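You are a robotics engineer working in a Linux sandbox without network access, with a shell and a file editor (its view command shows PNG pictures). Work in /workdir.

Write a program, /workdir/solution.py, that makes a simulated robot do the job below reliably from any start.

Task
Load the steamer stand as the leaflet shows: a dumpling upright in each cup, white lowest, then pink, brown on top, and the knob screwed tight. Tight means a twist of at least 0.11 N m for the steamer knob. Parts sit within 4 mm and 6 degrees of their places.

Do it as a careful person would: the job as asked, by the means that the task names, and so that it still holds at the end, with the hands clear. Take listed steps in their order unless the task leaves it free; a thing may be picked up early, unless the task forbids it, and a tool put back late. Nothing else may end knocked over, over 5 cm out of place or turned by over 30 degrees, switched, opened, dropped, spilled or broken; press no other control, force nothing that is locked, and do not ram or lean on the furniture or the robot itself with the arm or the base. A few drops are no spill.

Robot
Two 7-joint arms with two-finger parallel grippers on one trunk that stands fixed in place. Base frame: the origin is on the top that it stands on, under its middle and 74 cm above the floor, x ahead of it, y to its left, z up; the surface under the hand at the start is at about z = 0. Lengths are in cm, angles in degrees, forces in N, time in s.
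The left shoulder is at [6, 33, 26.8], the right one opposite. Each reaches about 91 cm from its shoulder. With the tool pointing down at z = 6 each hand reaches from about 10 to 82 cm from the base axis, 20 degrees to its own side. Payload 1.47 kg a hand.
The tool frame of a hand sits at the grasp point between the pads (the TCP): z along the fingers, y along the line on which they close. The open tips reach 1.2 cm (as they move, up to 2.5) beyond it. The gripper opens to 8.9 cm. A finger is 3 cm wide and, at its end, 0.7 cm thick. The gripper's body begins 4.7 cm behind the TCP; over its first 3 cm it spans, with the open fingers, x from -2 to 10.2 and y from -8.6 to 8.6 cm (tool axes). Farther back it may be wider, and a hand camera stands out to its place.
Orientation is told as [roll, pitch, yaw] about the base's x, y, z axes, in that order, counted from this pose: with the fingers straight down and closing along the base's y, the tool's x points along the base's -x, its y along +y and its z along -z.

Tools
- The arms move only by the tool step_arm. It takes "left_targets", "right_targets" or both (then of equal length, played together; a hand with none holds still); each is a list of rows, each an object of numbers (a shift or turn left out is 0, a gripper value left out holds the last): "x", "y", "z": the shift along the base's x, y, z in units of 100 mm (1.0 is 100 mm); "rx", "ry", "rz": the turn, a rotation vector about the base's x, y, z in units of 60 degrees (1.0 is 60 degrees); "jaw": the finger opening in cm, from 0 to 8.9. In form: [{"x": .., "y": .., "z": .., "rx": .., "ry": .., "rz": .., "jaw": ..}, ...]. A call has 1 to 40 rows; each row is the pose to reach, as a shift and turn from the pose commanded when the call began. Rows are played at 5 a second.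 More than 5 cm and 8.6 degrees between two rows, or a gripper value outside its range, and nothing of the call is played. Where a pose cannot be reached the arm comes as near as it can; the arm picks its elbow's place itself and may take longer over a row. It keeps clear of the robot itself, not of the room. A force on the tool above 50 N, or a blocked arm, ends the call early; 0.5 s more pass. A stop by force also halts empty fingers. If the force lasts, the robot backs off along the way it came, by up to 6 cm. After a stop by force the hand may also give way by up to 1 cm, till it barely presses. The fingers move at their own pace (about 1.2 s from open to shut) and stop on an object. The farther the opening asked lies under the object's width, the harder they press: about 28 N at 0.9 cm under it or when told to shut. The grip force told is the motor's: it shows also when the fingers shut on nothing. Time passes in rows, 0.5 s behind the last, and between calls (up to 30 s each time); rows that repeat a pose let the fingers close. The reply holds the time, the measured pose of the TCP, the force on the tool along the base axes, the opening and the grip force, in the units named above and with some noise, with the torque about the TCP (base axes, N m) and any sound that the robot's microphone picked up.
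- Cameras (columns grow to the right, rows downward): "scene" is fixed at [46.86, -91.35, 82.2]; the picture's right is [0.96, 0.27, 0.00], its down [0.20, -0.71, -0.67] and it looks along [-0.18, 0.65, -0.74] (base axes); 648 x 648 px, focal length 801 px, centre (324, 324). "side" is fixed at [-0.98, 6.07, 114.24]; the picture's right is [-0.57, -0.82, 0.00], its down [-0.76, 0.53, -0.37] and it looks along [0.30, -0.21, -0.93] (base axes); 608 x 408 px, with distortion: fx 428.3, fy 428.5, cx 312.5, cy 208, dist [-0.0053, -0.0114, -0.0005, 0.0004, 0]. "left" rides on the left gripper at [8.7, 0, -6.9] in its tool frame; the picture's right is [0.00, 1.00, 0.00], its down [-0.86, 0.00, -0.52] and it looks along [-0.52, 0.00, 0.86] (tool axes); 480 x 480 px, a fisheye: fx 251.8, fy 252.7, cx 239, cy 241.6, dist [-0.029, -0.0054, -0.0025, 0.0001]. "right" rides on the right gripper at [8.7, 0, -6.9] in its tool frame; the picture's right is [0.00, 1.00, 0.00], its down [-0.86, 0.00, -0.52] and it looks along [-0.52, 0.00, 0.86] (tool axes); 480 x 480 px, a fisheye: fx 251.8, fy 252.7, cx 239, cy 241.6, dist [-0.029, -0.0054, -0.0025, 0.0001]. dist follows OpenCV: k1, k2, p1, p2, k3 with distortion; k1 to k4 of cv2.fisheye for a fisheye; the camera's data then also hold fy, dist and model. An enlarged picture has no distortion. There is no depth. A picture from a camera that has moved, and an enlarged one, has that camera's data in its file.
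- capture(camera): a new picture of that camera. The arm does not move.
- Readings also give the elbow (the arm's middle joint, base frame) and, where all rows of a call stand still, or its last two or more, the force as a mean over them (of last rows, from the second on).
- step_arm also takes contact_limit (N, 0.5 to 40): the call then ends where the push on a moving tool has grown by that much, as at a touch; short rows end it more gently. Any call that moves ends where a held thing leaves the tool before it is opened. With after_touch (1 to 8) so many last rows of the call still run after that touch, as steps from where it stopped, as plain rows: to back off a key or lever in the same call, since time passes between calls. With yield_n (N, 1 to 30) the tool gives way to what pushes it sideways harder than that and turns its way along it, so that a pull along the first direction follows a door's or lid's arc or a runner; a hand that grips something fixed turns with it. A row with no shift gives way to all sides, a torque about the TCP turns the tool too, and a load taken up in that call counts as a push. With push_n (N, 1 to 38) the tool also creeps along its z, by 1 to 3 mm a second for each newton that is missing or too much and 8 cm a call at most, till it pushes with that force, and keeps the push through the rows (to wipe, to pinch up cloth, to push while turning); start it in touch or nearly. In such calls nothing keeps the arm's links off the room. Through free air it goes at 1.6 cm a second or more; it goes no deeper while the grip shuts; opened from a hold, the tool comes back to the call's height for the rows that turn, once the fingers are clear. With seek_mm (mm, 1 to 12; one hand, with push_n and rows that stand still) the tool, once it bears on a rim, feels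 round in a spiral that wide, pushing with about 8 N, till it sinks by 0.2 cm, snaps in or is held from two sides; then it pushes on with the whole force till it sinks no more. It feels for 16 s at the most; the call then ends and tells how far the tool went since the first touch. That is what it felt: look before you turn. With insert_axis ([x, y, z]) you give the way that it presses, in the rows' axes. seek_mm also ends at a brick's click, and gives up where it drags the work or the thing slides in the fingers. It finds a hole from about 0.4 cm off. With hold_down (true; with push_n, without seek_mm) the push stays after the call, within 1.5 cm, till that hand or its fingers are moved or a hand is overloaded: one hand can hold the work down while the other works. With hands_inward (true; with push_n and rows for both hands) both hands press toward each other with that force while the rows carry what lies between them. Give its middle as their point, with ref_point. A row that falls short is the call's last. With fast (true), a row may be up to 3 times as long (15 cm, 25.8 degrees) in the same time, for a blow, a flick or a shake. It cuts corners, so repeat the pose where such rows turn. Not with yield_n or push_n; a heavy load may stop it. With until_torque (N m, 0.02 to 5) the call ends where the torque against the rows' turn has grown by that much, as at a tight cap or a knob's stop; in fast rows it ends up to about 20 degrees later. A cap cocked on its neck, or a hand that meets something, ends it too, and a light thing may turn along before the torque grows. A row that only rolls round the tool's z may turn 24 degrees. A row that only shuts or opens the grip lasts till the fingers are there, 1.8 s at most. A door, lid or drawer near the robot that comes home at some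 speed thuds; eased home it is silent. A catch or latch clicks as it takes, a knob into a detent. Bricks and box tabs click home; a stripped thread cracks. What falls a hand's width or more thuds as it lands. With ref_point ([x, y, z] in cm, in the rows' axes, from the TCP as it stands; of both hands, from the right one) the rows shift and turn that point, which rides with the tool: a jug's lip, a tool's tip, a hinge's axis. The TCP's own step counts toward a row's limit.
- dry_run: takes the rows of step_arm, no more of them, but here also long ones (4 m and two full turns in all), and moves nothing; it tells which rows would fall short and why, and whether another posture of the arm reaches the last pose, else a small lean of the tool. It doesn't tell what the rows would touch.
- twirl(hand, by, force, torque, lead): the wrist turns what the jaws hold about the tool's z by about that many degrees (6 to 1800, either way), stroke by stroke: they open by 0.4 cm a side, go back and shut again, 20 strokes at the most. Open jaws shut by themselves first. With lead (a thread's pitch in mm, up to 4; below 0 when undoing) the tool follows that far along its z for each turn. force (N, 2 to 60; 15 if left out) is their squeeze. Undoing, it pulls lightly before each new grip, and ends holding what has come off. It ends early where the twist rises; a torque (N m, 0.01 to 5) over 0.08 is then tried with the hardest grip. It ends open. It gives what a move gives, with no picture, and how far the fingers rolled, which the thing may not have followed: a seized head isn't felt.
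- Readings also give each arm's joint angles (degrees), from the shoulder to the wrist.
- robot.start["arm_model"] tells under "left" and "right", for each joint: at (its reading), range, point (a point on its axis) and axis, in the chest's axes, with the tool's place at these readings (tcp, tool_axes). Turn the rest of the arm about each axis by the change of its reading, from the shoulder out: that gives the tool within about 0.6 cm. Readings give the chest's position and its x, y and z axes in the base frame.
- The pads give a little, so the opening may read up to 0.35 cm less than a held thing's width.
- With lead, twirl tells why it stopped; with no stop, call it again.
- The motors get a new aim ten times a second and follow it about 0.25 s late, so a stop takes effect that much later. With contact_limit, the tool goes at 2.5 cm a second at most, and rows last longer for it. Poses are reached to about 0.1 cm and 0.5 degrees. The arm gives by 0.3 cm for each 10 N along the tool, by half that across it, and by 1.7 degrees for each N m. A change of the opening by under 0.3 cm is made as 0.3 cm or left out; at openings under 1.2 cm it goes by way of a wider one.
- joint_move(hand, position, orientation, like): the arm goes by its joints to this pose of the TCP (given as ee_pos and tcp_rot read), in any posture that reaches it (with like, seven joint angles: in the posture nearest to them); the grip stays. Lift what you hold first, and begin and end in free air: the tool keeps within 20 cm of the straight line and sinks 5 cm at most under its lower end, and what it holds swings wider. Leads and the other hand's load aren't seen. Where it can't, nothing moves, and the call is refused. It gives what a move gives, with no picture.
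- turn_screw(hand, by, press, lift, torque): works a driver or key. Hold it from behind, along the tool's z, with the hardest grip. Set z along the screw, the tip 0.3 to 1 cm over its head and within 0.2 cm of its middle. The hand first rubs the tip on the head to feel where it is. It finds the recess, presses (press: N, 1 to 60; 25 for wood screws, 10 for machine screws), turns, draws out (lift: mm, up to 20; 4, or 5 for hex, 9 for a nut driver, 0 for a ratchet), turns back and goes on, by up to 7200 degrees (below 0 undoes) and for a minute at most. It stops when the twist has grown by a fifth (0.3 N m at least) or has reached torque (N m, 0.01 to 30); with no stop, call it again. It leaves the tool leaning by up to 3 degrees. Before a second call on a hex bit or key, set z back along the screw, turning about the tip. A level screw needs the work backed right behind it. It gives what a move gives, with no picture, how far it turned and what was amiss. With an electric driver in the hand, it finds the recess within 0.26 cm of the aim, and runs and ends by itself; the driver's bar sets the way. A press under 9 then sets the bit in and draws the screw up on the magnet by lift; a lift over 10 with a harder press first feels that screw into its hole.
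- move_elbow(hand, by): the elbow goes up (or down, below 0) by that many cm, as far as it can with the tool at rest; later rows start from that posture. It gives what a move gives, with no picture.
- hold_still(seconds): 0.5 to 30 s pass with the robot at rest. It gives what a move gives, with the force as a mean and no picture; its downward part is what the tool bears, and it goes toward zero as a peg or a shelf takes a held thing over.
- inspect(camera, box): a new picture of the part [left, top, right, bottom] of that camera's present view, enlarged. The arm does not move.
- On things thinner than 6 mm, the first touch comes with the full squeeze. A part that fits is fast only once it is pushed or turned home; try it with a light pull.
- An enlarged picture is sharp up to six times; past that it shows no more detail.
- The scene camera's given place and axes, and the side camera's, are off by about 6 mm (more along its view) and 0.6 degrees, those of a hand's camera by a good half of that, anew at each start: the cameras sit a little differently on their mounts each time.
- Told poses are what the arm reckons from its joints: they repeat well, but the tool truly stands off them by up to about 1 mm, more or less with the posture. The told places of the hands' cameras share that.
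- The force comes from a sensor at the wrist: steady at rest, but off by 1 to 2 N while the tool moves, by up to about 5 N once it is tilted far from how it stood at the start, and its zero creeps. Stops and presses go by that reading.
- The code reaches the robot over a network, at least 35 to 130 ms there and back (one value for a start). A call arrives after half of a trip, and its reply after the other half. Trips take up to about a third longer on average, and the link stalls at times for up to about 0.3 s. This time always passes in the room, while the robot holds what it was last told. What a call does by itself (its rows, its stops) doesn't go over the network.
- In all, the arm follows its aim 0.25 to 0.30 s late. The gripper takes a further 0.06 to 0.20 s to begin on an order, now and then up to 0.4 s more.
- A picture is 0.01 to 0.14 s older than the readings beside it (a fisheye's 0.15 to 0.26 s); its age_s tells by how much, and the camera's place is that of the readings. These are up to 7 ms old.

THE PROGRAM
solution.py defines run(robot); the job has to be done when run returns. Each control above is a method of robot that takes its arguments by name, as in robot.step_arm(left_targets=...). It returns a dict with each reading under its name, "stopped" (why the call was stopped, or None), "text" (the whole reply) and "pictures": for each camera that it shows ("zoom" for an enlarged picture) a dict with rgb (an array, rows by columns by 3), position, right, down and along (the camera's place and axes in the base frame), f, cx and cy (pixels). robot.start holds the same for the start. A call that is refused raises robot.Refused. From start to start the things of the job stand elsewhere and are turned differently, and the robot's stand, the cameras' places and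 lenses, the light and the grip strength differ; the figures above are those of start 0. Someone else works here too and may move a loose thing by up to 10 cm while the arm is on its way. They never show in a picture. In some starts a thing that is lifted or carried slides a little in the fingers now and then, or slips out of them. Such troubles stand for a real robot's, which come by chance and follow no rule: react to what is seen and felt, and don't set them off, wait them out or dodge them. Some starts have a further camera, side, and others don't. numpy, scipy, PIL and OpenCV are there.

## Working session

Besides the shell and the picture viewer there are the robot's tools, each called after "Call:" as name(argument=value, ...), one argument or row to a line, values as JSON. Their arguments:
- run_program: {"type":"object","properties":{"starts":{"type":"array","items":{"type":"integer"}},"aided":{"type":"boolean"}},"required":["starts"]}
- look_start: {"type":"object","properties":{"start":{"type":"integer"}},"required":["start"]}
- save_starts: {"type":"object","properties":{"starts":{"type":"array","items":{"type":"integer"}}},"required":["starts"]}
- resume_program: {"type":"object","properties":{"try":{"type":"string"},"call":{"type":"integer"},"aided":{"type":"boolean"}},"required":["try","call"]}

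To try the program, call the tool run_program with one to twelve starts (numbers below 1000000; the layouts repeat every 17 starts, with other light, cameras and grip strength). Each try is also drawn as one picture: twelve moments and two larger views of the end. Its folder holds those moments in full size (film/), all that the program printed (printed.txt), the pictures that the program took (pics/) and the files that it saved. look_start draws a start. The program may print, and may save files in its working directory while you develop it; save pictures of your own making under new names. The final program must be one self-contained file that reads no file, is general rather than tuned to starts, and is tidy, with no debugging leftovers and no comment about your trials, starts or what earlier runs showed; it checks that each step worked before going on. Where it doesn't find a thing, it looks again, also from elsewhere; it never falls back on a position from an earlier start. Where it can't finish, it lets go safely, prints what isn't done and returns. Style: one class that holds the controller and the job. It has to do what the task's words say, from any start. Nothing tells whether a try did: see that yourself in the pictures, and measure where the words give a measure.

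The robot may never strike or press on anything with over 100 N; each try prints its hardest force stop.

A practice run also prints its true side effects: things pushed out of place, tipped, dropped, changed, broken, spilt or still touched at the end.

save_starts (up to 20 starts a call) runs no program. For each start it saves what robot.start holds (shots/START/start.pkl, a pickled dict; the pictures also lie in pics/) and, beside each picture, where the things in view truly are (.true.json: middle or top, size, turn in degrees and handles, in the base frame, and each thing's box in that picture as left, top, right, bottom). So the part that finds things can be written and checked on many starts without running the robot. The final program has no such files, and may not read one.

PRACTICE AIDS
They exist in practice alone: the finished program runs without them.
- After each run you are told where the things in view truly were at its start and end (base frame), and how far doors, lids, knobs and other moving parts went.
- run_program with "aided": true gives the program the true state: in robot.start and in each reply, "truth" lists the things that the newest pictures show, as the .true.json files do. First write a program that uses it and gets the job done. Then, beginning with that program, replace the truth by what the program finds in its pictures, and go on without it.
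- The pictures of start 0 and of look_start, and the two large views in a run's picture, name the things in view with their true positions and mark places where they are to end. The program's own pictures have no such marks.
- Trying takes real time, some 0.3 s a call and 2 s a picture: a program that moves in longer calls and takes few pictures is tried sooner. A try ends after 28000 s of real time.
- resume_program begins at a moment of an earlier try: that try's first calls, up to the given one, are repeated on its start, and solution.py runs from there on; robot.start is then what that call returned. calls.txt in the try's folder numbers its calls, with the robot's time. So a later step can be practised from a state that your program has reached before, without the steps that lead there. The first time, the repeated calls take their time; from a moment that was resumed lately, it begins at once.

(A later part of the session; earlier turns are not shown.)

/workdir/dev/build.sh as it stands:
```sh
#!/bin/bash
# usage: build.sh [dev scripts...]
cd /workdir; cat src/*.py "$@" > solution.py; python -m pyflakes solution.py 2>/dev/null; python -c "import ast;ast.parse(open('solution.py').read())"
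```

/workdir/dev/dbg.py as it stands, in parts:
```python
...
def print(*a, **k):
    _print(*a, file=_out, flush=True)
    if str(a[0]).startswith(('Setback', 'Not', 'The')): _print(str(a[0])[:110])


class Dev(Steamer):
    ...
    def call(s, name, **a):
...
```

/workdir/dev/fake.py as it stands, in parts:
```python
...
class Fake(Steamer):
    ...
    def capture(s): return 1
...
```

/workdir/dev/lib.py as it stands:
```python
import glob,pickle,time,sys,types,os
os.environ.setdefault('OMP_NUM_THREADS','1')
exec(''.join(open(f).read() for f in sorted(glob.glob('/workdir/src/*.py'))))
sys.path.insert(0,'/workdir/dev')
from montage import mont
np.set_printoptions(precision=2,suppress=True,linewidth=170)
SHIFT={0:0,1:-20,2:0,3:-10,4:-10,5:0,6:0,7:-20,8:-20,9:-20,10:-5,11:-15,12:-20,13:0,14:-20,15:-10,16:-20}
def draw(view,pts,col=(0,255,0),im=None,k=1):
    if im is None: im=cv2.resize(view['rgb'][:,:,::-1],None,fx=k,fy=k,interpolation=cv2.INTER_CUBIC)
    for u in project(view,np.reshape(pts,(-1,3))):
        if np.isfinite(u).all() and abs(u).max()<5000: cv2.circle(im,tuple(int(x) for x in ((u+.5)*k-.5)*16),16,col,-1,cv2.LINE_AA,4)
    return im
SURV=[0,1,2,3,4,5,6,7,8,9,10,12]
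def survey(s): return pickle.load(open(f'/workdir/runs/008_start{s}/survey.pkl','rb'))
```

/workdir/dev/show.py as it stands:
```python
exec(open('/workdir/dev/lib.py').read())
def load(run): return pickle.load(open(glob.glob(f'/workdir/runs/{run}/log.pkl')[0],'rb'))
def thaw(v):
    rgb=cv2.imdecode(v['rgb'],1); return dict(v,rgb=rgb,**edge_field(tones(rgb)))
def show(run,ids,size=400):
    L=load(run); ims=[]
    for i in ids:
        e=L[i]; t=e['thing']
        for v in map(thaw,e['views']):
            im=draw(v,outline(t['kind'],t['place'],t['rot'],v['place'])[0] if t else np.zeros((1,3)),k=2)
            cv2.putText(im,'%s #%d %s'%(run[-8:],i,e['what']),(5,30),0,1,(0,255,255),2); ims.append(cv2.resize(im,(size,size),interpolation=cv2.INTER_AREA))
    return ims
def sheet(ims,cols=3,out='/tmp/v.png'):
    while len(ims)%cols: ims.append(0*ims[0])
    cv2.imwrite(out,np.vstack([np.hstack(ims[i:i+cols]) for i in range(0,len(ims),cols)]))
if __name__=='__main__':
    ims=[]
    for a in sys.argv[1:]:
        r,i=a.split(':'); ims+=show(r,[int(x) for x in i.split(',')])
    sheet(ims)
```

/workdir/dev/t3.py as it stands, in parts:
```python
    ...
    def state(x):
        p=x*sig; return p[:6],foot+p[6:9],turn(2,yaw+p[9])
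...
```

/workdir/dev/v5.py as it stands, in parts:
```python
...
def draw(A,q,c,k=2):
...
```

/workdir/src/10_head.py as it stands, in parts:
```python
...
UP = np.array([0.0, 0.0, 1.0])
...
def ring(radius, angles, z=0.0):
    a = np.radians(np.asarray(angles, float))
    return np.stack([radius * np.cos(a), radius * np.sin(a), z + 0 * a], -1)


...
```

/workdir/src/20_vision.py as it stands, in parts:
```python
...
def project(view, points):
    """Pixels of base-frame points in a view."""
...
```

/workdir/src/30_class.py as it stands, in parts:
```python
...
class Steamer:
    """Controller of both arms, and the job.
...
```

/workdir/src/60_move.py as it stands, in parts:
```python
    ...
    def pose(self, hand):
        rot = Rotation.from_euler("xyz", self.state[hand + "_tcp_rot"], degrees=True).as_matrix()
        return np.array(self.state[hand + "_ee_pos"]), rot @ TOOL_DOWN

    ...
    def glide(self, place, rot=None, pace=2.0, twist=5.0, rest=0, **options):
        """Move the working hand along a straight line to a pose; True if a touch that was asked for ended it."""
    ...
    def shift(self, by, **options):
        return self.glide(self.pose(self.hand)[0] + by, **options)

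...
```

```bash
cd /workdir; cat > /tmp/g2.py <<'E'
import glob,numpy as np,sys
tot={}
for f in sorted(glob.glob('/workdir/runs/%s_start*/log.txt'%sys.argv[1])):
    L=[eval(l) for l in open(f) if l.startswith('{')]
    for ask in sorted({d['ask'] for d in L}):
      out=''
      for i in sorted({d['i'] for d in L if d['ask']==ask}):
        D=[d for d in L if d['i']==i]
        ev=any(r[2] or r[0]<ask+0.08 for r in D[-1]['R'])
        out+=' | n%d %.2f/%.1f..%.2f/%.1f'%(len(D),*D[0]['R'][-1][:2],np.mean([d['R'][1][0] for d in D[-4:]]),np.mean([d['R'][1][1] for d in D[-4:]]))
        if ev: out+=' EV'+str([(r[0],r[1],int(r[2]),round(r[4]-D[-1]['t0'],1)) for r in D[-1]['R']])
        t=tot.setdefault(ask,[0,0]); t[0]+=len(D); t[1]+=ev
      print(f[-15:-8],ask,out)
print(tot)
E
python /tmp/g2.py 034
```

```text
_start1 2.4  | n1 2.44/0.0..2.44/0.1 EV[(2.44, 0.0, 0, 1.2), (2.44, 0.1, 0, 2.0), (2.44, 0.0, 0, 23.4)] | n18 2.76/12.7..2.76/11.7 | n18 2.71/12.0..2.72/10.9 | n18 2.81/11.9..2.76/11.7
_start1 2.55  | n18 2.81/7.9..2.81/8.2 | n18 2.83/9.9..2.82/8.4 | n18 2.81/8.4..2.81/8.3 | n18 2.83/8.8..2.81/8.6
_start1 2.7  | n18 2.88/5.6..2.89/6.5 | n18 2.88/7.2..2.87/6.8 | n18 2.88/6.1..2.89/5.9 | n18 2.95/7.7..2.95/6.4
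start12 2.4  | n18 2.73/10.5..2.67/8.9 | n18 2.75/11.6..2.73/10.0 | n18 2.65/9.0..2.67/7.7 | n1 2.75/11.3..2.85/10.9
start12 2.55  | n18 2.80/9.4..2.80/7.8 | n18 2.88/9.4..2.77/7.2 | n18 2.85/8.4..2.85/8.4 | n18 2.80/7.6..2.80/7.5
start12 2.7  | n18 2.95/6.9..2.93/7.5 | n18 2.92/7.1..2.88/6.1 | n18 2.88/6.2..2.89/5.3 | n18 2.92/6.1..2.88/5.5
start21 2.4  | n18 2.72/11.2..2.67/8.7 | n18 2.76/13.2..2.71/11.4 | n18 2.76/11.6..2.72/9.2 | n18 2.67/9.5..2.65/8.4
start21 2.55  | n18 2.88/10.1..2.87/9.9 | n18 2.88/11.1..2.86/9.9 | n18 2.80/8.9..2.80/8.7 | n18 2.88/9.6..2.79/7.8
start21 2.7  | n18 2.95/7.3..2.93/7.0 | n18 2.93/7.0..2.89/5.9 | n18 2.95/7.1..2.95/7.3 | n18 2.93/8.4..2.89/6.6
start27 2.4  | n18 2.72/9.9..2.72/9.6 | n18 2.64/8.5..2.63/8.7 | n18 2.72/11.4..2.72/9.6 | n18 2.75/11.1..2.64/8.8
start27 2.55  | n18 2.83/11.0..2.83/9.4 | n18 2.83/9.9..2.80/9.1 | n18 2.79/10.3..2.83/8.3 | n18 2.83/11.1..2.83/9.4
start27 2.7  | n8 2.83/7.0..2.91/6.5 EV[(2.75, 14.5, 0, 1.4), (2.96, 8.2, 1, 2.3)] | n18 2.89/6.8..2.89/6.2 EV[(2.79, 0.1, 0, 2.1), (2.93, 6.0, 1, 2.6)] | n18 2.93/5.4..2.86/6.5 | n6 2.89/6.3..2.85/4.7 EV[(2.6, 15.0, 0, 1.5), (2.89, 5.9, 1, 2.2)]
start31 2.4  | n18 2.74/10.9..2.62/9.0 | n18 2.81/11.6..2.77/12.1 | n18 2.66/9.7..2.65/10.0
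start31 2.55  | n18 2.89/10.1..2.81/8.8 | n18 2.85/11.3..2.81/8.6 | n18 2.89/10.2..2.81/8.4 | n18 2.85/9.8..2.85/8.5
start31 2.7  | n13 2.89/7.2..3.05/4.7 EV[(2.77, 13.6, 0, 1.5), (3.51, 0.0, 1, 2.4)] | n18 2.96/8.5..2.95/8.8 | n18 2.96/7.5..2.89/6.5 | n18 2.96/7.6..2.89/6.4
_start8 2.4  | n18 2.81/14.3..2.72/13.2 | n18 2.81/13.9..2.81/14.3 | n18 2.72/12.5..2.64/10.4 | n18 2.72/12.7..2.69/9.8
_start8 2.55  | n2 3.44/18.3..3.04/11.2 EV[(2.6, 4.1, 0, 1.7), (2.6, 3.8, 0, 2.5)] | n18 2.84/11.0..2.83/9.7 | n18 2.88/10.9..2.87/10.9 | n18 2.84/9.1..2.82/9.5
_start8 2.7  | n18 2.96/8.6..2.96/8.8 | n18 2.96/7.8..2.88/7.2 | n18 2.96/7.7..2.90/7.2 | n18 2.96/9.4..2.96/9.0
{2.4: [380, 1], 2.55: [416, 1], 2.7: [405, 4]}
```

```bash
cd /workdir; for n in 28 30 31; do echo == $n; grep -n -B4 -A1 "left the tool" runs/033_start$n/log.txt | cut -c1-200 | sed 's/stopped (right hand): the held thing left the tool; the commanded pose is now the measured one//; s/(right hand): the held thing left the tool; the commanded pose is now the meas//' ; done; grep -c SOUND runs/033_*/log.txt; grep SOUND runs/033_*/log.txt | head
```

```text
== 28
54- 210.2 c161 measure  #31 white [ 29.61 -49.04   0.4 ] sup 0.79 est-true [ 0.01 -0.04  0.  ] tilt 0/0
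55- 216.0 c165 gripped  white w 2.88 g 4.6 F [1.0, -0.3, 4.3] T [0.03, 0.04, 0.01]
56- 216.0 c166 held     #32 white [ 29.64 -49.01   0.4 ] sup 0.27 est-true [-0.06 -0.31  0.1 ] tilt 0/1
57-Setback: the white has slipped in the fingers.
58: 218.4 c168   STOP step_arm stopped in row 3  [29.59, -49.69, 6.71] w 2.69 g 0.0
59-Setback: the white has slipped in the fingers.
--
61- 246.2 c192 measure  #34 white [ 29.63 -48.68   0.4 ] sup 0.85 est-true [ 0.03 -0.08  0.  ] tilt 0/0
62- 248.0 c194 measure  #35 white [ 29.62 -48.71   0.4 ] sup 0.77 est-true [ 0.02 -0.11  0.  ] tilt 0/0
63- 252.7 c197 gripped  white w 2.83 g 3.7 F [0.8, -1.7, 4.4] T [-0.01, 0.01, 0.02]
64- 252.7 c198 held     #36 white [ 29.63 -48.86   0.4 ] sup 0.51 est-true [-0.07 -0.27  0.  ] tilt 0/1
65: 254.3 c199   STOP step_arm stopped in row 4  [29.61, -49.33, 5.06] w 2.69 g 0.0
66:Setback: the hand was stopped: stopped in row 4 ured one.
67- 271.0 c214 map      #37 17 counter -74.99999999999974 leaflet [ 54.8 -50.2] st(24,-29) pl(20,-1) pl(50,1) pi(30,-55) kn(28,-41) pi(49,-42) br(17,-59) br(8,-52) pi(11,-42) wh(44,-51) pi(36,-33) wh(
--
69- 280.4 c221 measure  #39 white [ 29.64 -48.49   0.4 ] sup 0.80 est-true [ 0.04 -0.09  0.  ] tilt 0/0
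70- 285.3 c224 gripped  white w 2.88 g 4.8 F [1.7, -1.0, 4.6] T [0.06, 0.09, 0.04]
71- 285.3 c225 held     #40 white [ 29.63 -48.5    0.4 ] sup 0.34 est-true [-0.07 -0.1  -0.  ] tilt 0/1
72-Setback: the white has slipped in the fingers.
73: 287.6 c227   STOP step_arm stopped in row 3  [29.56, -49.09, 6.61] w 2.69 g 0.0
74-Setback: the white has slipped in the fingers.
== 30
71- 224.0 c174 measure  #48 plate [45.49 -2.18 -0.01] sup 0.86 est-true [-0.01  0.02 -0.01] tilt 0/0 dyaw 0
72- 225.8 c176 measure  #49 plate [45.53 -2.17  0.02] sup 0.80 est-true [0.03 0.03 0.02] tilt 0/0 dyaw 0
73- 230.4 c179 gripped  plate w 1.8 g 28.1 F [-0.2, 0.5, -0.1] T [-0.01, -0.02, 0.0]
74- 230.4 c180 held     #50 plate [45.55 -2.17 -0.03] sup 0.73 est-true [ 0.06  0.03 -0.03] tilt 0/0 dyaw -0
75: 233.4 c182   STOP step_arm stopped in row 5  [45.54, -1.33, 9.82] w 0.0 g 22.3
76:Setback: the hand was stopped: stopped in row 5 ured one.
77- 248.2 c197 map      #51 17 counter -59.49999999999954 leaflet [ 54.8 -34.8] st(19,-6) pl(46,-2) pl(51,17) br(31,-44) pi(26,-18) br(44,-38) br(24,-25) kn(55,-49) pi(33,-56) pi(62,-43) br(43,-24) pi
--
81- 267.7 c210 gripped  plate w 1.8 g 28.3 F [-0.6, -0.3, 0.5] T [-0.06, -0.02, 0.02]
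82- 267.7 c211 held     #55 plate [45.6  -2.02 -0.01] sup 0.72 est-true [ 0.01  0.07 -0.01] tilt 0/0 dyaw -0
83- 271.6 c214 held     #56 plate [45.58 -2.04  6.99] sup 0.71 est-true [ 0.01  0.08 -0.01] tilt 1/0 dyaw -0
84-       POSTURE [ 81.4   5.7 -12.1 107.7 -14.2  99.5 -23.1] [ 97.84  -4.54 -21.27 115.87 -13.17 103.64 -17.1 ]
85: 273.4 c215   STOP joint_move  [24.5, -1.57, 25.03] w 0.0 g 22.5
86:Setback: the right arm was stopped: .
87- 286.6 c229 map      #57 16 counter -59.49999999999954 leaflet [ 54.8 -34.8] st(19,-6) pl(51,17) pl(28,-2) br(31,-44) br(44,-38) pi(27,-18) br(24,-25) kn(55,-49) pi(33,-56) pi(62,-43) br(44,-24)
== 31
186- 600.3 c481 measure  #131 brown [ 54.82 -69.04   0.  ] sup 0.91 est-true [0.02 0.06 0.  ] tilt 0/0
187- 602.2 c483 measure  #132 brown [ 54.84 -69.06   0.  ] sup 0.78 est-true [0.04 0.04 0.  ] tilt 0/0
188- 607.8 c486 gripped  brown w 2.92 g 8.2 F [0.7, -0.3, -0.2] T [0.07, 0.1, 0.03]
189- 607.8 c487 held     #133 brown [ 54.93 -69.05   0.  ] sup 0.58 est-true [0.14 0.05 0.  ] tilt 0/0
190: 611.0 c489   STOP step_arm stopped in row 5  [54.75, -69.1, 9.16] w 2.55 g 0.0
191:Setback: the hand was stopped: stopped in row 5 ured one.
192- 629.3 c506 map      #134 17 counter -79.69999999999983 leaflet [ 55.  -55.8] st(23,-35) kn(37,-48) br(55,-69) br(62,-64)
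runs/033_start18/log.txt:0
runs/033_start21/log.txt:0
runs/033_start22/log.txt:1
runs/033_start24/log.txt:0
runs/033_start25/log.txt:0
runs/033_start26/log.txt:0
runs/033_start27/log.txt:0
runs/033_start28/log.txt:0
runs/033_start30/log.txt:0
runs/033_start31/log.txt:0
runs/033_start32/log.txt:0
runs/033_start33/log.txt:0
runs/033_start22/log.txt:       SOUND heard: thud
```

```bash
cd /workdir; cat > /tmp/sl.py <<'E'
exec(open('/workdir/dev/show.py').read().split("if __name__")[0])
for n in (18,21,22,24,25,26,27,28,30,31,32,33):
    prev=None; out=[]; carries=0
    for i,e in enumerate(load('033_start%d'%n)):
        t=e['thing']
        if e['what']!='held' or not e['truth']: 
            if e['what']=='measure' and t['kind']==(prev or [0,0,0])[2] and 'tier' not in t: prev=None
            continue
        name={'plate':'steamer plate'}.get(t['kind'],t['kind'])
        c=t['place']+t['rot'][:,2]*{'plate':2.3,'knob':1.3}.get(t['kind'],1.6)
        T=min([x for x in e['truth'] if name in x['name']],key=lambda x:np.linalg.norm(x['centre']-c),default=None)
        if T is None: continue
        p,R=e['views'][0]['tool']; loc=(T['centre']-p)@R
        if prev is None or prev[2]!=t['kind']: carries+=1
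        elif np.linalg.norm(loc-prev[0])>0.25 and np.linalg.norm(loc-prev[0])<3: out.append('#%d %s t%.0f-%.0f d%s tilt%s'%(i,t['kind'],prev[1],e['t'],R@(loc-prev[0]),T['tilt']))
        prev=(loc,e['t'],t['kind'])
    print(n,carries,out)
E
python /tmp/sl.py
```

```text
18 16 []
21 4 []
22 12 ['#60 plate t285-290 d[-0.2  -0.18  0.03] tilt0']
24 17 ['#63 white t360-367 d[-0.22 -0.18  0.  ] tilt2', '#122 brown t588-592 d[-0.06 -0.01 -0.31] tilt2']
25 15 []
26 3 []
27 18 []
28 8 []
30 13 ['#113 plate t552-557 d[-0.02  0.05 -0.68] tilt0']
31 18 []
32 7 []
33 3 []
```

```bash
cd /workdir; python dev/show.py 033_start28:30,31,32,35,36,40; sed -n 50,56p runs/033_start28/log.txt | cut -c1-200
```

```text
 200.8 c153 measure  #28 plate [ 23.54 -29.32   1.21] sup 0.87 est-true [ 0.04 -0.12  0.01] tilt 0/0 dyaw 0
 200.8 c153 measure  #29 white [ 24.41 -24.69   1.4 ] sup 0.82 est-true [ 0.01 -0.09 -0.1 ] tilt 0/0
 200.8 c153 placed   off 0.09 out -0.07 side 0.06 tilt 0 z 3.1
 208.4 c159 measure  #30 white [ 29.57 -49.05   0.4 ] sup 0.84 est-true [-0.03 -0.05  0.  ] tilt 0/0
 210.2 c161 measure  #31 white [ 29.61 -49.04   0.4 ] sup 0.79 est-true [ 0.01 -0.04  0.  ] tilt 0/0
 216.0 c165 gripped  white w 2.88 g 4.6 F [1.0, -0.3, 4.3] T [0.03, 0.04, 0.01]
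 216.0 c166 held     #32 white [ 29.64 -49.01   0.4 ] sup 0.27 est-true [-0.06 -0.31  0.1 ] tilt 0/1
```

View /tmp/v.png

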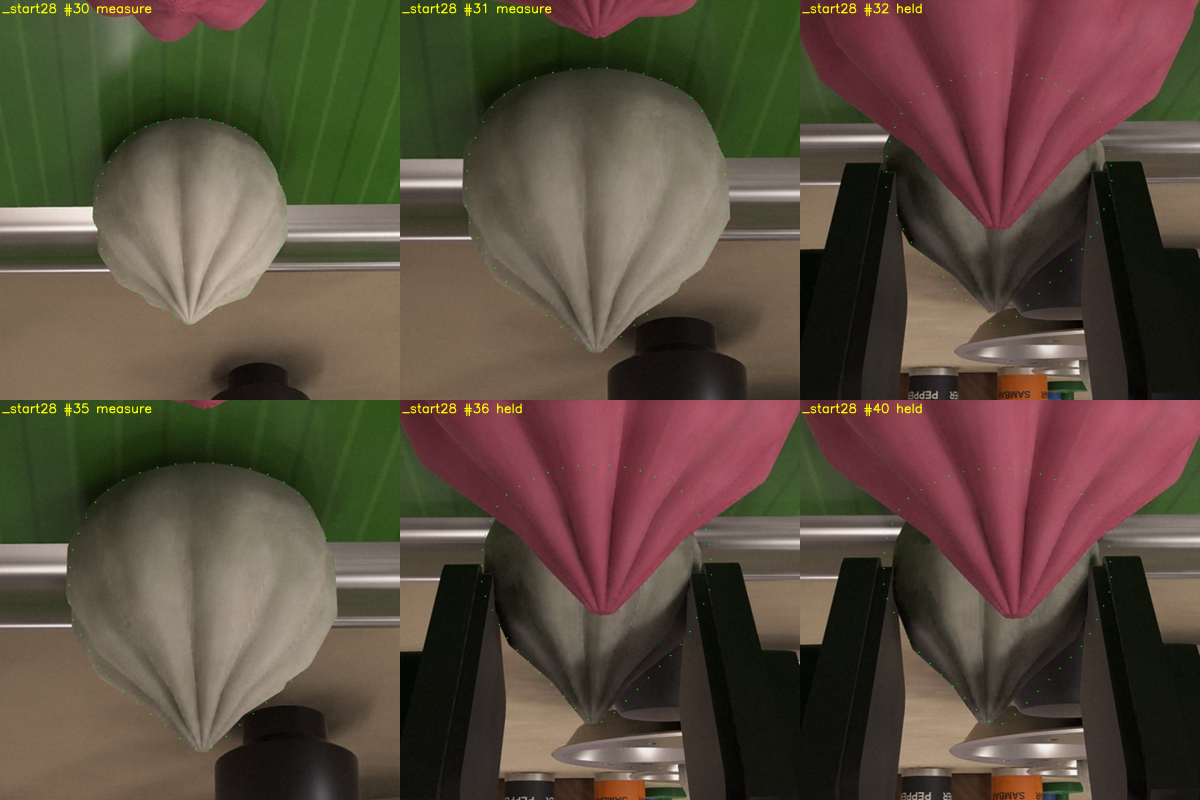

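```bash
cd /workdir; cat dev/fake.py dev/sub.py dev/world.py; cat dev/e13.py; sed -n '/set on/,$p' runs/033_start18/log.txt | head -30 | cut -c1-180
```

```text
exec(open('dev/t9.py').read().split("if __name__")[0]); import json
np.set_printoptions(precision=0)
def truth_of(n):
    T={}
    for f in glob.glob(f'/workdir/shots/{n}/pics/*.true.json'):
        for t in json.load(open(f))['things']: T[(t['name'],tuple(t['centre']))]=t
    return list(T.values())
KNOBS={0:(44,-17),1:(48,-46),2:(56,-45),3:(51,-36),4:(37,-38),5:(65,-42),6:(48,-23),7:(26,-43),8:(18,-32),9:(42,-45),10:(38,-22),12:(43,-37),11:(27.6,-40.7)}
class Fake(Steamer):
    jm=0; V=False; worst=0; deg=0
    def put(s,h,q):
        p,R=s.tool_at(h,np.array(q)); s.state[h+'_joint angles']=np.array(q); s.state[h+'_ee_pos']=p[0]; s.state[h+'_tcp_rot']=Rotation.from_matrix(R[0]@TOOL_DOWN).as_euler('xyz',degrees=True)
    def call(s,name,**a):
        if name=='joint_move': s.deg+=abs(s.joints(a['hand'])-a['like']).max(); s.put(a['hand'],a['like']); s.jm+=1
        if name=='step_arm':
            r=a['right_targets'][-1]
            if 'jaw' in r: s.state['right_opening']=max(r['jaw'],1.8)
            d=np.array([r.get(k,0) for k in 'xyz'])*10
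            if 'contact_limit' in a and s.held and s.held['kind']=='plate': d[2]+=0.3
            if 'contact_limit' in a and s.held and s.held['kind']=='knob': d[2]+=0.55
            if d.any():
                tr,ok=s.follow('right',s.joints('right'),d,int(np.linalg.norm(d)/2)+1); s.put('right',tr[0,-1])
                if not ok[0] or s.joint_room('right',tr[0]).min()<-4: print('      glide trouble',tr[0,-1])
        s.state['stopped']=None
        return dict(stopped=None)
    def enlarge(s,*a): return 1
    def capture(s): return 1
    def measure(s,*a,**k): return True
    def gripping(s,k): return True
    def measure_held(s,view=None,standing=False):
        t,(p,R)=s.held,s.pose('right'); t['place'],t['rot']=p+R@t['in_hand'][0],R@t['in_hand'][1]; return True
    def hover(s,ways):
        j=s.jm; t=time.process_time(); w=Steamer.hover(s,ways)
        if s.V or w['cost']>(7 if s.held is None else 5) or s.jm-j>6 or w['q'][5]<0: print('     ','put ' if s.held else 'pick',s.pose('right')[0],'tilt %.0f'%tilt_of(w['rot']@TOOL_DOWN),'cost %.1f'%w['cost'],w['q'],'moves',s.jm-j,'%.1fs'%(time.process_time()-t))
        return w
    def put_down(s):
        t=s.held; a=t['place']; Steamer.put_down(s); print('      carried off',t['kind'],a,t['place'])
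    def route(s,*a):
        c=Steamer.route(s,*a)
        if c is None: print('      no route',a[1],a[2],a[4])
        return c
def make(n):
    d=pickle.load(open(f'shots/{n}/start.pkl','rb')); s=Fake(types.SimpleNamespace(start=d,Refused=KeyError)); sh=SHIFT[n]
    s.put('left',PARKED); s.put('right',[0,-10,0,110,0,80,0.])
    s.things=[dict(kind=t['name'].replace('steamer ','').replace(' dumpling',''),place=np.array([*t['centre'][:2],t['foot_top_z'][0]]),rot=turn(2,t['yaw'])) for t in truth_of(n)]
    if n in KNOBS: s.things.append(dict(kind='knob',place=np.r_[KNOBS[n],0.],rot=np.eye(3)))
    s.stand=[t for t in s.things if t['kind']=='stand'][0]; s.stand['tier']=-1
    s.leaflet=np.array([54.8,-35.5+sh-(2 if n in(1,4) else 0),0]),np.eye(3); s.tray=np.array([36.5,-42.5+sh,0]),np.eye(3)
    s.blocks=MAST+[((73.3,-300,0),(200,300,200)),((11,-300,0),(200,-59.9+sh,16.9)),((47.3,-300,44),(200,-63+sh,200))]; s.fence_off()
    if os.path.exists(f'dev/world{n}.pkl'): s.__dict__.update(pickle.load(open(f'dev/world{n}.pkl','rb')))
    return s
if __name__=='__main__':
  for n in map(int,sys.argv[1:]):
    s=make(n); t0=time.process_time(); print(n,len(s.things),flush=True)
    try:
        for c in COLOURS:
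            s.make_room(); s.carry_off(); s.add_plate()
            for cup in range(4):
                if s.loose(c): s.add_dumpling(c,cup)
        if s.loose('knob'):
            s.add_knob(); k=s.stack()[-1] if 0 else [t for t in s.stack() if t['kind']=='knob'][0]; W=s.stroking(k); print('   stroking',len(W),['%.1f'%w['cost'] for w in sorted(W,key=lambda w:w['cost'])[:1]]); s.hover(W)
    except Setback as e: print('   SETBACK',e,c,cup if s.plates else '',s.held and s.held['kind'],[t['place'] for t in s.loose(c)])
    print('   moves',s.jm,'deg %.0f'%s.deg,'cpu %.0f'%(time.process_time()-t0),flush=True)
def sub(p,*pairs):
    p='/workdir/'+p; t=open(p).read()
    for a,b in zip(pairs[::2],pairs[1::2]):
        assert t.count(a)==1,(p,a,t.count(a)); t=t.replace(a,b)
    open(p,'w').write(t)
import json,glob,pickle,types
def truth_of(s):
    T={}
    for f in glob.glob(f'/workdir/shots/{s}/pics/*.true.json'):
        for t in json.load(open(f))['things']: T[(t['name'],tuple(t['centre']))]=t
    return list(T.values())
SHIFT={0:0,1:-20,2:0,3:-10,4:-10,5:0,6:0,7:-20,8:-20,9:-20,10:-5,11:-15,12:-20,13:0,14:-20,15:-10,16:-20}
def fill(s,T,shift):
    s.things=[dict(kind=t['name'].replace('steamer ','').replace(' dumpling',''),place=np.array([*t['centre'][:2],t['foot_top_z'][0]]),yaw=t['yaw']) for t in T]
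    s.leaflet=(55,-35.5+shift); s.tray=None; s.clutter=4.5; s.held=None
    s.blocks=MAST+[((15,-300,0),(200,-60.8+shift,16.5)),((74,-300,0),(200,300,200)),((48,-300,44),(200,-64+shift,200)),((8,25+shift,0),(80,200,9))]


def run(robot):
    s = Dev.load(robot, '/workdir/runs/031_start0/snug.pkl')
    def show(w):
        d = s.state; print(w, 't %.1f' % d['t'], s.pose('right')[0], np.array(d['right_tcp_rot']), 'w', d['right_opening'], 'g', d['right_grasp_force'], 'F', d['right_contact_force'], 'T', d['right_ft_torque'], [(t['centre'][:2], t['yaw']) for t in s.state.get('truth') or [] if 'stand' in t['name'] or 'knob' in t['name']])
    try:
        knob = [t for t in s.things if t['kind'] == 'knob'][0]
        s.set_jaw(4.2)
        R = s.pose('right')[1]; R = turn(2, heading(R[:, 0]) - 180) @ TOOL_DOWN
        s.glide(np.r_[13.66, -10.98, 15.06 + 3.45], R, rest=2); show('free')
        s.set_jaw(0); show('shut')
        s.step([{}] * 8, push_n=15, hold_down=True); show('push')
        s.settle(); show('rest')
        s.step(s.rows((0, 0, 0), (0, 0, -3), rest=2)); show('plain')
        if s.state['right_contact_force'][2] < 8:
            s.step(s.rows((0, 0, -0.45), rest=2)); show('down')
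        for k in range(22):
            s.step(s.rows((0, 0, 0), (0, 0, -3), rest=2)); s.capture(); show('fine')
        s.set_jaw(4.4); s.shift(8 * UP); s.capture(); show('end')
    finally: s.dump()
 614.9 c518 set on   knob [ 23.56 -33.65  16.06] w 3.0 g 27.8 F [-0.5, -0.3, 0.0] T [0.0, -0.04, -0.01]
 616.4 c520 held     #148 knob [ 23.56 -33.65  17.54] sup 0.94 tilt 0
 616.4 c521 measure  #149 plate [ 23.57 -33.7   10.4 ] sup 0.87 est-true [ 0.07 -0.   -0.  ] tilt 0/0 dyaw -0
 620.8 c523   STOP step_arm stopped in row 11 (right hand): the force on the tool changed by as much as was asked; the comm [23.75, -33.77, 19.47] w 3.0 g 27.9
 620.8 c524 held     #150 knob [ 23.58 -33.73  16.  ] sup 0.95 tilt 0
 620.8 c524 set on   knob [ 23.58 -33.73  16.  ] w 3.0 g 27.9 F [-0.5, 0.0, 0.0] T [-0.01, 0.0, -0.01]
 622.1 c526 held     #151 knob [ 23.57 -33.71  17.53] sup 0.94 tilt 0
 622.1 c527 measure  #152 plate [ 23.58 -33.67  10.39] sup 0.88 est-true [ 0.08  0.03 -0.01] tilt 0/0 dyaw -0
 626.4 c529   STOP step_arm stopped in row 10 (right hand): the force on the tool changed by as much as was asked; the comm [23.7, -33.73, 19.5] w 3.0 g 27.7
 626.4 c530 held     #153 knob [ 23.54 -33.69  15.98] sup 0.93 tilt 0
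 626.4 c530 set on   knob [ 23.54 -33.69  15.98] w 3.0 g 27.7 F [-0.8, -0.1, 0.4] T [-0.04, -0.03, 0.0]
 627.8 c532 held     #154 knob [ 23.57 -33.69  17.49] sup 0.93 tilt 0
 627.8 c533 measure  #155 plate [ 23.55 -33.71  10.39] sup 0.87 est-true [ 0.05 -0.01 -0.01] tilt 0/0 dyaw -0
 632.1 c535   STOP step_arm stopped in row 10 (right hand): the force on the tool changed by as much as was asked; the comm [23.72, -33.69, 19.5] w 3.0 g 27.9
 632.1 c536 held     #156 knob [ 23.57 -33.68  16.02] sup 0.92 tilt 0
 632.1 c536 set on   knob [ 23.57 -33.68  16.02] w 3.0 g 27.9 F [-0.9, 0.0, 0.3] T [-0.06, -0.05, -0.01]
Setback: the knob does not go onto the rod.
 639.5 c543 held     #157 knob [ 39.02 -37.01   5.98] sup 0.97 tilt 0
 656.8 c558 map      #158 17 counter -79.89999999999988 leaflet [ 54.  -57.4] st(24,-34) kn(39,-37)
 656.8 c558 filled   #159
 666.0 c566 measure  #160 knob [ 38.93 -36.97   0.  ] sup 0.97 tilt 0
 667.8 c568 measure  #161 knob [ 38.92 -36.97   0.  ] sup 0.95 tilt 0
 672.1 c571 gripped  knob w 2.96 g 28.0 F [-0.3, 0.1, 0.1] T [-0.02, -0.06, -0.01]
 672.1 c572 held     #162 knob [ 38.98 -36.93  -0.  ] sup 0.96 tilt 1
 675.9 c575 held     #163 knob [ 38.93 -37.01   6.86] sup 0.99 tilt 3
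 680.4 c579 held     #164 knob [ 23.63 -33.59  19.05] sup 0.93 tilt 1
 680.4 c580 measure  #165 plate [ 23.59 -33.69  10.4 ] sup 0.87 est-true [ 0.09  0.01 -0.  ] tilt 0/0 dyaw -0
 685.0 c582   STOP step_arm stopped in row 11 (right hand): the force on the tool changed by as much as was asked; the comm [23.7, -33.71, 19.51] w 2.96 g 27.9
 685.0 c583 held     #166 knob [ 23.55 -33.7   16.  ] sup 0.89 tilt 0
 685.0 c583 set on   knob [ 23.55 -33.7   16.  ] w 2.96 g 27.9 F [-0.7, -0.4, 0.4] T [-0.01, -0.03, -0.01]
```

```bash
cd /workdir; sed -n 519,524p runs/033_start18/calls.txt; grep -h "set on" runs/033_start{24,25,27,31}/log.txt | cut -c1-120
cat > dev/e15.py <<'E'


def run(robot):
    s = Dev.__new__(Dev); s.robot, s.state, s.hand = robot, dict(robot.start), 'right'; Dev.call = Steamer.call
    def stand(): return [(t['centre'], t['yaw'], t['tilt']) for t in s.state.get('truth') or [] if 'stand' in t['name']]
    p0 = s.pose('right')[0]; print(p0, s.pose('right')[1], stand())
    for dy in (0, -.08, .08, -.16, .16):
        row = []
        for dx in (-.24, -.16, -.08, 0, .08, .16):
            s.glide(p0 + [dx, dy, -0.2], rest=2)
            s.shift(-1.3 * UP, pace=0.06, contact_limit=2)
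            row.append('%.2f' % (s.pose('right')[0][2] - p0[2] + 16.7))
            s.glide(np.r_[s.pose('right')[0][:2], p0[2] - 0.1], rest=1)
        s.robot.capture(camera='right'); print(dy, row, stand())
    for d in ((0, 0), (.2, 0), (0, .2), (-.2, -.1)):
        s.glide(p0 + [*d, -0.3], rest=2)
        r = s.call('step_arm', right_targets=[{}] * 5, push_n=6, seek_mm=3)
        print(d, s.pose('right')[0] - p0 + [0, 0, 16.7], r['t'], r['text'][:330], r['right_contact_force'], stand())
        s.glide(np.r_[s.pose('right')[0][:2], p0[2] - 0.1], rest=1)
E
dev/build.sh dev/dbg.py dev/e15.py
```

```text
519 616.4 s step_arm
520 616.4 s inspect
521 616.6 s capture
522 618.0 s step_arm
523 620.8 s step_arm
524 620.8 s inspect
 734.5 c597 set on   knob [ 22.86 -28.39  16.17] w 3.0 g 28.0 F [0.3, -1.1, 0.4] T [0.13, 0.09, 0.0]
 740.2 c603 set on   knob [ 22.86 -28.28  16.21] w 3.0 g 28.3 F [-0.2, -0.9, 0.5] T [0.11, 0.0, 0.0]
 746.0 c609 set on   knob [ 22.78 -28.37  16.1 ] w 3.0 g 28.0 F [0.0, -0.9, 0.5] T [0.06, 0.08, 0.0]
 751.5 c615 set on   knob [ 22.83 -28.35  16.19] w 3.0 g 27.3 F [-0.2, -1.5, 0.6] T [0.17, 0.02, 0.0]
 810.7 c666 set on   knob [ 22.8  -28.35  16.11] w 2.97 g 27.9 F [-0.2, -1.4, 0.5] T [0.14, 0.02, -0.01]
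 816.5 c672 set on   knob [ 22.75 -28.37  16.08] w 2.97 g 28.5 F [0.0, -1.0, 0.2] T [0.1, 0.04, 0.0]
 822.2 c678 set on   knob [ 22.76 -28.38  16.1 ] w 2.97 g 28.0 F [-0.2, -1.1, 0.6] T [0.12, 0.02, -0.01]
 878.8 c728 set on   knob [ 22.73 -28.37  16.1 ] w 2.91 g 28.1 F [-0.1, -1.4, 0.8] T [0.12, 0.05, -0.01]
 884.3 c734 set on   knob [ 22.74 -28.32  16.15] w 2.91 g 27.4 F [-0.2, -1.3, 0.5] T [0.07, 0.02, -0.01]
 889.7 c740 set on   knob [ 22.78 -28.34  16.14] w 2.91 g 27.7 F [0.2, -1.1, 0.8] T [0.12, 0.05, -0.01]
 947.3 c790 set on   knob [ 22.79 -28.31  16.2 ] w 2.88 g 27.7 F [0.1, -1.6, 0.9] T [0.16, 0.08, -0.01]
 953.0 c796 set on   knob [ 22.86 -28.29  16.24] w 2.88 g 27.6 F [0.3, -0.9, 1.0] T [0.1, 0.08, -0.01]
 958.6 c802 set on   knob [ 22.79 -28.39  16.11] w 2.88 g 27.7 F [0.4, -0.9, 0.8] T [0.09, 0.07, -0.01]
 592.1 c512 set on   knob [ 28.98 -31.08  16.15] w 2.96 g 28.1 F [0.9, -0.3, 0.2] T [-0.05, 0.04, -0.01]
 597.6 c518 set on   knob [ 29.02 -31.12  16.07] w 2.96 g 28.2 F [1.2, -0.4, 0.4] T [-0.08, 0.06, 0.0]
 603.2 c524 set on   knob [ 29.05 -31.12  15.99] w 2.96 g 28.1 F [0.8, 0.0, -0.1] T [-0.05, 0.09, 0.01]
 608.5 c530 set on   knob [ 29.   -31.12  16.07] w 2.96 g 27.9 F [0.9, -0.5, 0.1] T [-0.02, 0.05, 0.0]
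 661.0 c577 set on   knob [ 29.03 -31.07  16.09] w 2.92 g 27.4 F [0.4, -0.2, 0.0] T [-0.05, 0.1, 0.0]
 666.5 c583 set on   knob [ 29.06 -31.14  16.05] w 2.92 g 27.8 F [0.3, 0.0, 0.0] T [-0.02, 0.09, -0.01]
 672.0 c589 set on   knob [ 29.08 -31.17  16.  ] w 2.92 g 28.4 F [0.4, 0.2, -0.3] T [-0.03, 0.08, 0.0]
 678.1 c595 set on   knob [ 29.01 -31.16  15.62] w 2.92 g 28.1 F [0.4, -0.7, -2.7] T [-0.02, 0.06, 0.0]
 675.9 c568 set on   knob [ 26.47 -17.24  16.08] w 2.93 g 27.9 F [-1.0, -0.5, 0.3] T [0.06, -0.11, 0.0]
 682.2 c574 set on   knob [ 26.41 -17.33  15.62] w 2.93 g 28.0 F [-3.2, -1.7, 1.3] T [-0.04, -0.1, 0.01]
 725.3 c585 set on   knob [ 23.27 -35.15  15.64] w 2.92 g 28.4 F [0.5, -0.4, -0.1] T [0.05, 0.16, 0.02]
```

Call:
resume_program(
  try="033_start18",
  call=522,
  aided=true,
)

```text
start 18: the program ran to its end; ended at 800 s after 107 calls; force stops 0; side effects: ds knob is still touched; picture: runs/035_start18/film.png
truly, at the start (base frame, cm): steamer stand middle [21.4, -33.4, 8.1], turned -54.0 degrees; steamer plate middle [12.9, -11.7, 2.3], turned 3.0 degrees; white dumpling middle [17.9, -46.3, 1.6], turned -122.0 degrees; white dumpling middle [7.7, -63.2, 1.6], turned 178.0 degrees; white dumpling middle [57.4, -63.2, 1.6], turned -162.0 degrees; white dumpling middle [28.9, -60.3, 2.0], turned -9.0 degrees; steamer plate middle [42.9, -2.3, 2.3], turned -88.0 degrees; pink dumpling middle [35.3, -60.6, 2.0], turned -102.0 degrees; pink dumpling middle [41.0, -55.5, 2.0], turned -163.0 degrees; pink dumpling middle [27.3, -75.5, 1.6], turned 75.0 degrees; pink dumpling middle [28.5, -65.9, 2.0], turned -58.0 degrees; steamer plate middle [41.8, -27.8, 2.3], turned -87.0 degrees; brown dumpling middle [63.8, -68.4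, 1.6], turned 27.0 degrees; brown dumpling middle [38.8, -44.3, 1.6], turned 160.0 degrees; brown dumpling middle [11.8, -54.0, 1.6], turned -171.0 degrees; brown dumpling middle [41.1, -69.9, 2.0], turned -176.0 degrees
truly, at the end (base frame, cm): steamer stand middle [22.8, -33.8, 8.1], turned -54.0 degrees; steamer plate middle [22.8, -33.8, 8.1], turned -11.0 degrees; white dumpling middle [27.7, -34.7, 3.1], turned -70.0 degrees; white dumpling middle [18.3, -32.8, 3.1], turned -75.0 degrees; white dumpling middle [22.1, -38.3, 3.1], turned -55.0 degrees; white dumpling middle [23.9, -29.0, 3.1], turned 60.0 degrees; steamer plate middle [22.8, -33.8, 12.7], turned -100.0 degrees; pink dumpling middle [24.0, -29.2, 7.7], turned -64.0 degrees; pink dumpling middle [27.6, -34.6, 7.7], turned 117.0 degrees; pink dumpling middle [22.2, -38.4, 7.7], turned -23.0 degrees; pink dumpling middle [18.4, -32.9, 7.7], turned 19.0 degrees; steamer plate middle [22.8, -33.8, 3.5], turned -101.0 degrees; brown dumpling middle [22.2, -38.5, 12.3], turned -175.0 degrees; brown dumpling middle [27.5, -34.6, 12.3], turned -160.0 degrees; brown dumpling middle [23.7, -29.3, 12.3], turned -95.0 degrees; brown dumpling middle [18.3, -32.9, 12.3], turned 105.0 degrees
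```

```bash
cd /workdir; cut -c1-600 runs/035_start18/log.txt
```

```text
[ 23.75 -33.75  20.15] [[ 0.94 -0.34 -0.04]
 [-0.34 -0.94  0.02]
 [-0.05 -0.   -1.  ]] [([23.5, -33.8, 8.1], -54.0, 0)]
0 ['16.09', '16.04', '16.04', '16.04', '16.12', '16.12'] [([23.5, -33.8, 8.1], -54.0, 0)]
-0.08 ['16.00', '15.72', '15.58', '16.11', '16.12', '16.14'] [([23.2, -33.8, 8.1], -54.0, 0)]
0.08 ['16.12', '16.13', '16.12', '16.11', '16.12', '16.11'] [([23.2, -33.8, 8.1], -54.0, 0)]
-0.16 ['16.04', '16.12', '16.10', '16.11', '16.12', '16.11'] [([23.2, -33.8, 8.1], -54.0, 0)]
0.16 ['16.12', '16.12', '16.12', '16.14', '16.11', '16.10'] [([23.2, -33.8, 8.1], -54.0, 0)]
(0, 0) [-0.35 -0.04 15.53] 770.7 t: 770.7
left_ee_pos: [32.03, 51.21, 37.89]
left_tcp_rot: [-0.2, 0.1, -145.1]
left_contact_force: [0.0, 0.0, 0.1]
left_mean force: [0.01, -0.04, 0.15]
left_ft_torque: [0.0, 0.0, -0.01]
left_opening: 8.88
left_grasp_force: 0.1
left_joint angles: [-33.4, -30.1, -1.0, 120.0, -0.7, 89.9, 0.6]
left_elbow: [-2.5, 27.48, 54.79]
right_e [-0.1, -0.1, 0.2] [([23.3, -33.8, 8.1], -53.0, 0)]
(0.2, 0) [ 0.54  0.13 15.29] 778.8 t: 778.8
left_ee_pos: [32.02, 51.21, 37.89]
left_tcp_rot: [-0.2, 0.1, -145.1]
left_contact_force: [0.0, 0.0, 0.3]
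left_mean force: [-0.04, -0.07, 0.2]
left_ft_torque: [0.0, 0.0, -0.01]
left_opening: 8.88
left_grasp_force: 0.0
left_joint angles: [-33.4, -30.1, -1.0, 120.0, -0.7, 89.9, 0.6]
left_elbow: [-2.5, 27.48, 54.79]
right_e [-0.6, -0.1, 0.7] [([23.1, -33.7, 8.1], -53.0, 0)]
(0, 0.2) [ 0.52  0.28 15.28] 790.6 t: 790.6
left_ee_pos: [32.03, 51.21, 37.89]
left_tcp_rot: [-0.2, 0.1, -145.1]
left_contact_force: [-0.2, 0.1, 0.3]
left_mean force: [-0.06, 0.0, 0.23]
left_ft_torque: [-0.01, -0.03, -0.01]
left_opening: 8.88
left_grasp_force: 0.1
left_joint angles: [-33.4, -30.1, -1.0, 120.0, -0.7, 89.9, 0.6]
left_elbow: [-2.5, 27.48, 54.79]
rig [-0.5, -0.1, 0.5] [([23.1, -33.7, 8.1], -53.0, 0)]
(-0.2, -0.1) [-0.62 -0.02 15.55] 798.9 t: 798.9
left_ee_pos: [32.03, 51.21, 37.89]
left_tcp_rot: [-0.2, 0.1, -145.1]
left_contact_force: [0.1, 0.0, 0.3]
left_mean force: [-0.05, -0.02, 0.29]
left_ft_torque: [0.0, 0.01, -0.01]
left_opening: 8.88
left_grasp_force: 0.1
left_joint angles: [-33.4, -30.1, -1.0, 120.0, -0.7, 89.9, 0.6]
left_elbow: [-2.5, 27.48, 54.79]
right [0.1, 0.0, 0.1] [([23.1, -33.7, 8.1], -53.0, 0)]
```

```bash
cd /workdir; python dev/show.py 033_start18:164,165,148 033_start24:145,146,147; grep -n "held.*knob" runs/033_start24/log.txt | head -5 | cut -c1-120
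```

```text
223: 721.9 c586 held     #158 knob [ 25.92 -42.87   0.  ] sup 0.99 tilt 1
224: 725.7 c589 held     #159 knob [ 25.86 -42.87   6.97] sup 0.99 tilt 1
225: 730.1 c593 held     #160 knob [ 22.77 -28.38  19.03] sup 0.96 tilt 0
228: 734.5 c597 held     #162 knob [ 22.86 -28.39  16.17] sup 0.93 tilt 0
230: 735.9 c599 held     #163 knob [ 22.84 -28.4   17.63] sup 0.88 tilt 0
```

View /tmp/v.png

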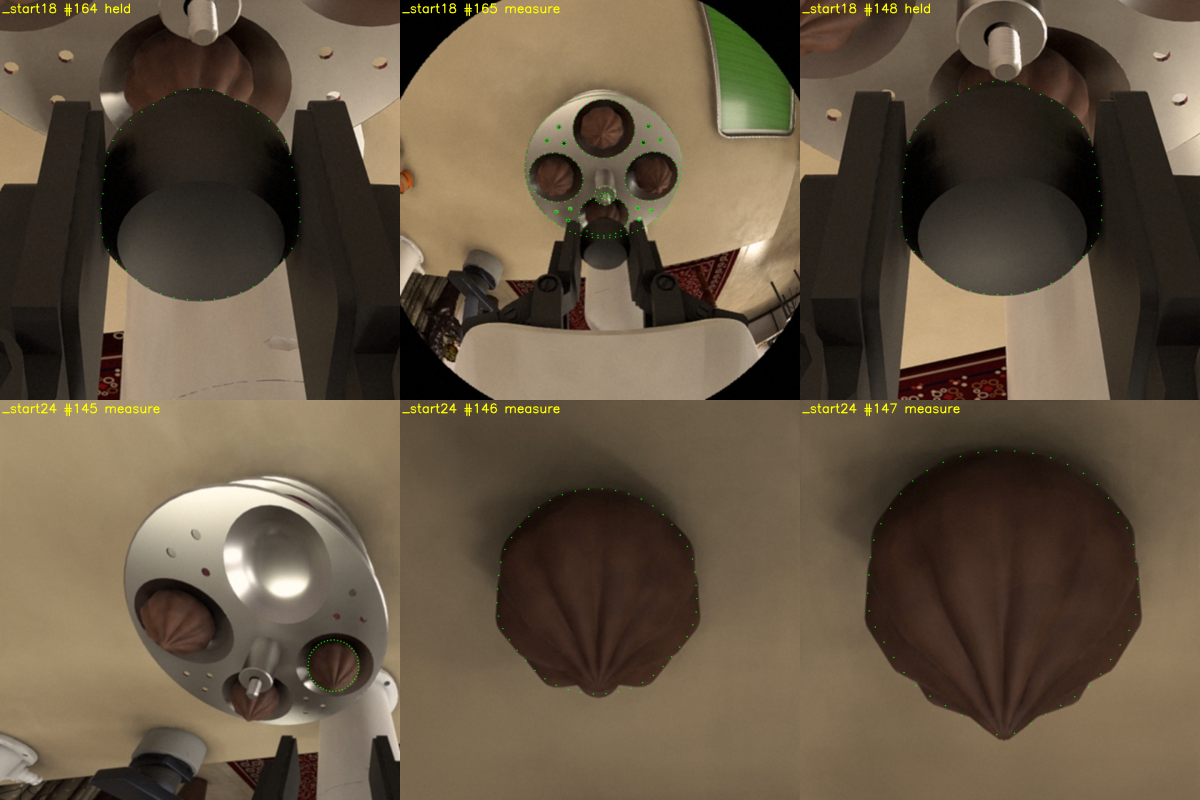

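```bash
cd /workdir; cat > /tmp/r.py <<'E'
exec(open('/workdir/dev/show.py').read().split("if __name__")[0])
ims=[]
for run,i in (('033_start18',148),('033_start24',163),('033_start25',None),('033_start27',None)):
    L=load(run)
    if i is None: i=[k for k,e in enumerate(L) if e['what']=='held' and e['thing']['kind']=='knob' and 17.3<e['thing']['place'][2]<17.9][0]
    e=L[i]; v=thaw(e['views'][0]); st=[t for t in e['things'] if t['kind']=='stand'][0]
    c=project(v,st['place']+15.7*UP).astype(int); y0=max(c[1]-70,0)
    im=draw(v,st['place']+np.vstack([ring(0.3,range(0,360,20),16.2),ring(0.9,range(0,360,20),15)]),k=4)
    ims.append(cv2.resize(im[y0*4:(y0+150)*4,(c[0]-75)*4:(c[0]+75)*4],(500,500))); print(v['rgb'].shape,v['focal'],v['place']-st['place'])
sheet(ims,2)
E
python /tmp/r.py
```

```text
(480, 480, 3) [966.8 966.8] [ 8.7  -2.81 28.02]
(480, 480, 3) [923.9 923.9] [ 5.72 -6.78 27.97]
(480, 480, 3) [958.6 958.6] [ 8.53  3.27 28.41]
(480, 480, 3) [898.9 898.9] [ 9.92  3.83 25.6 ]
```

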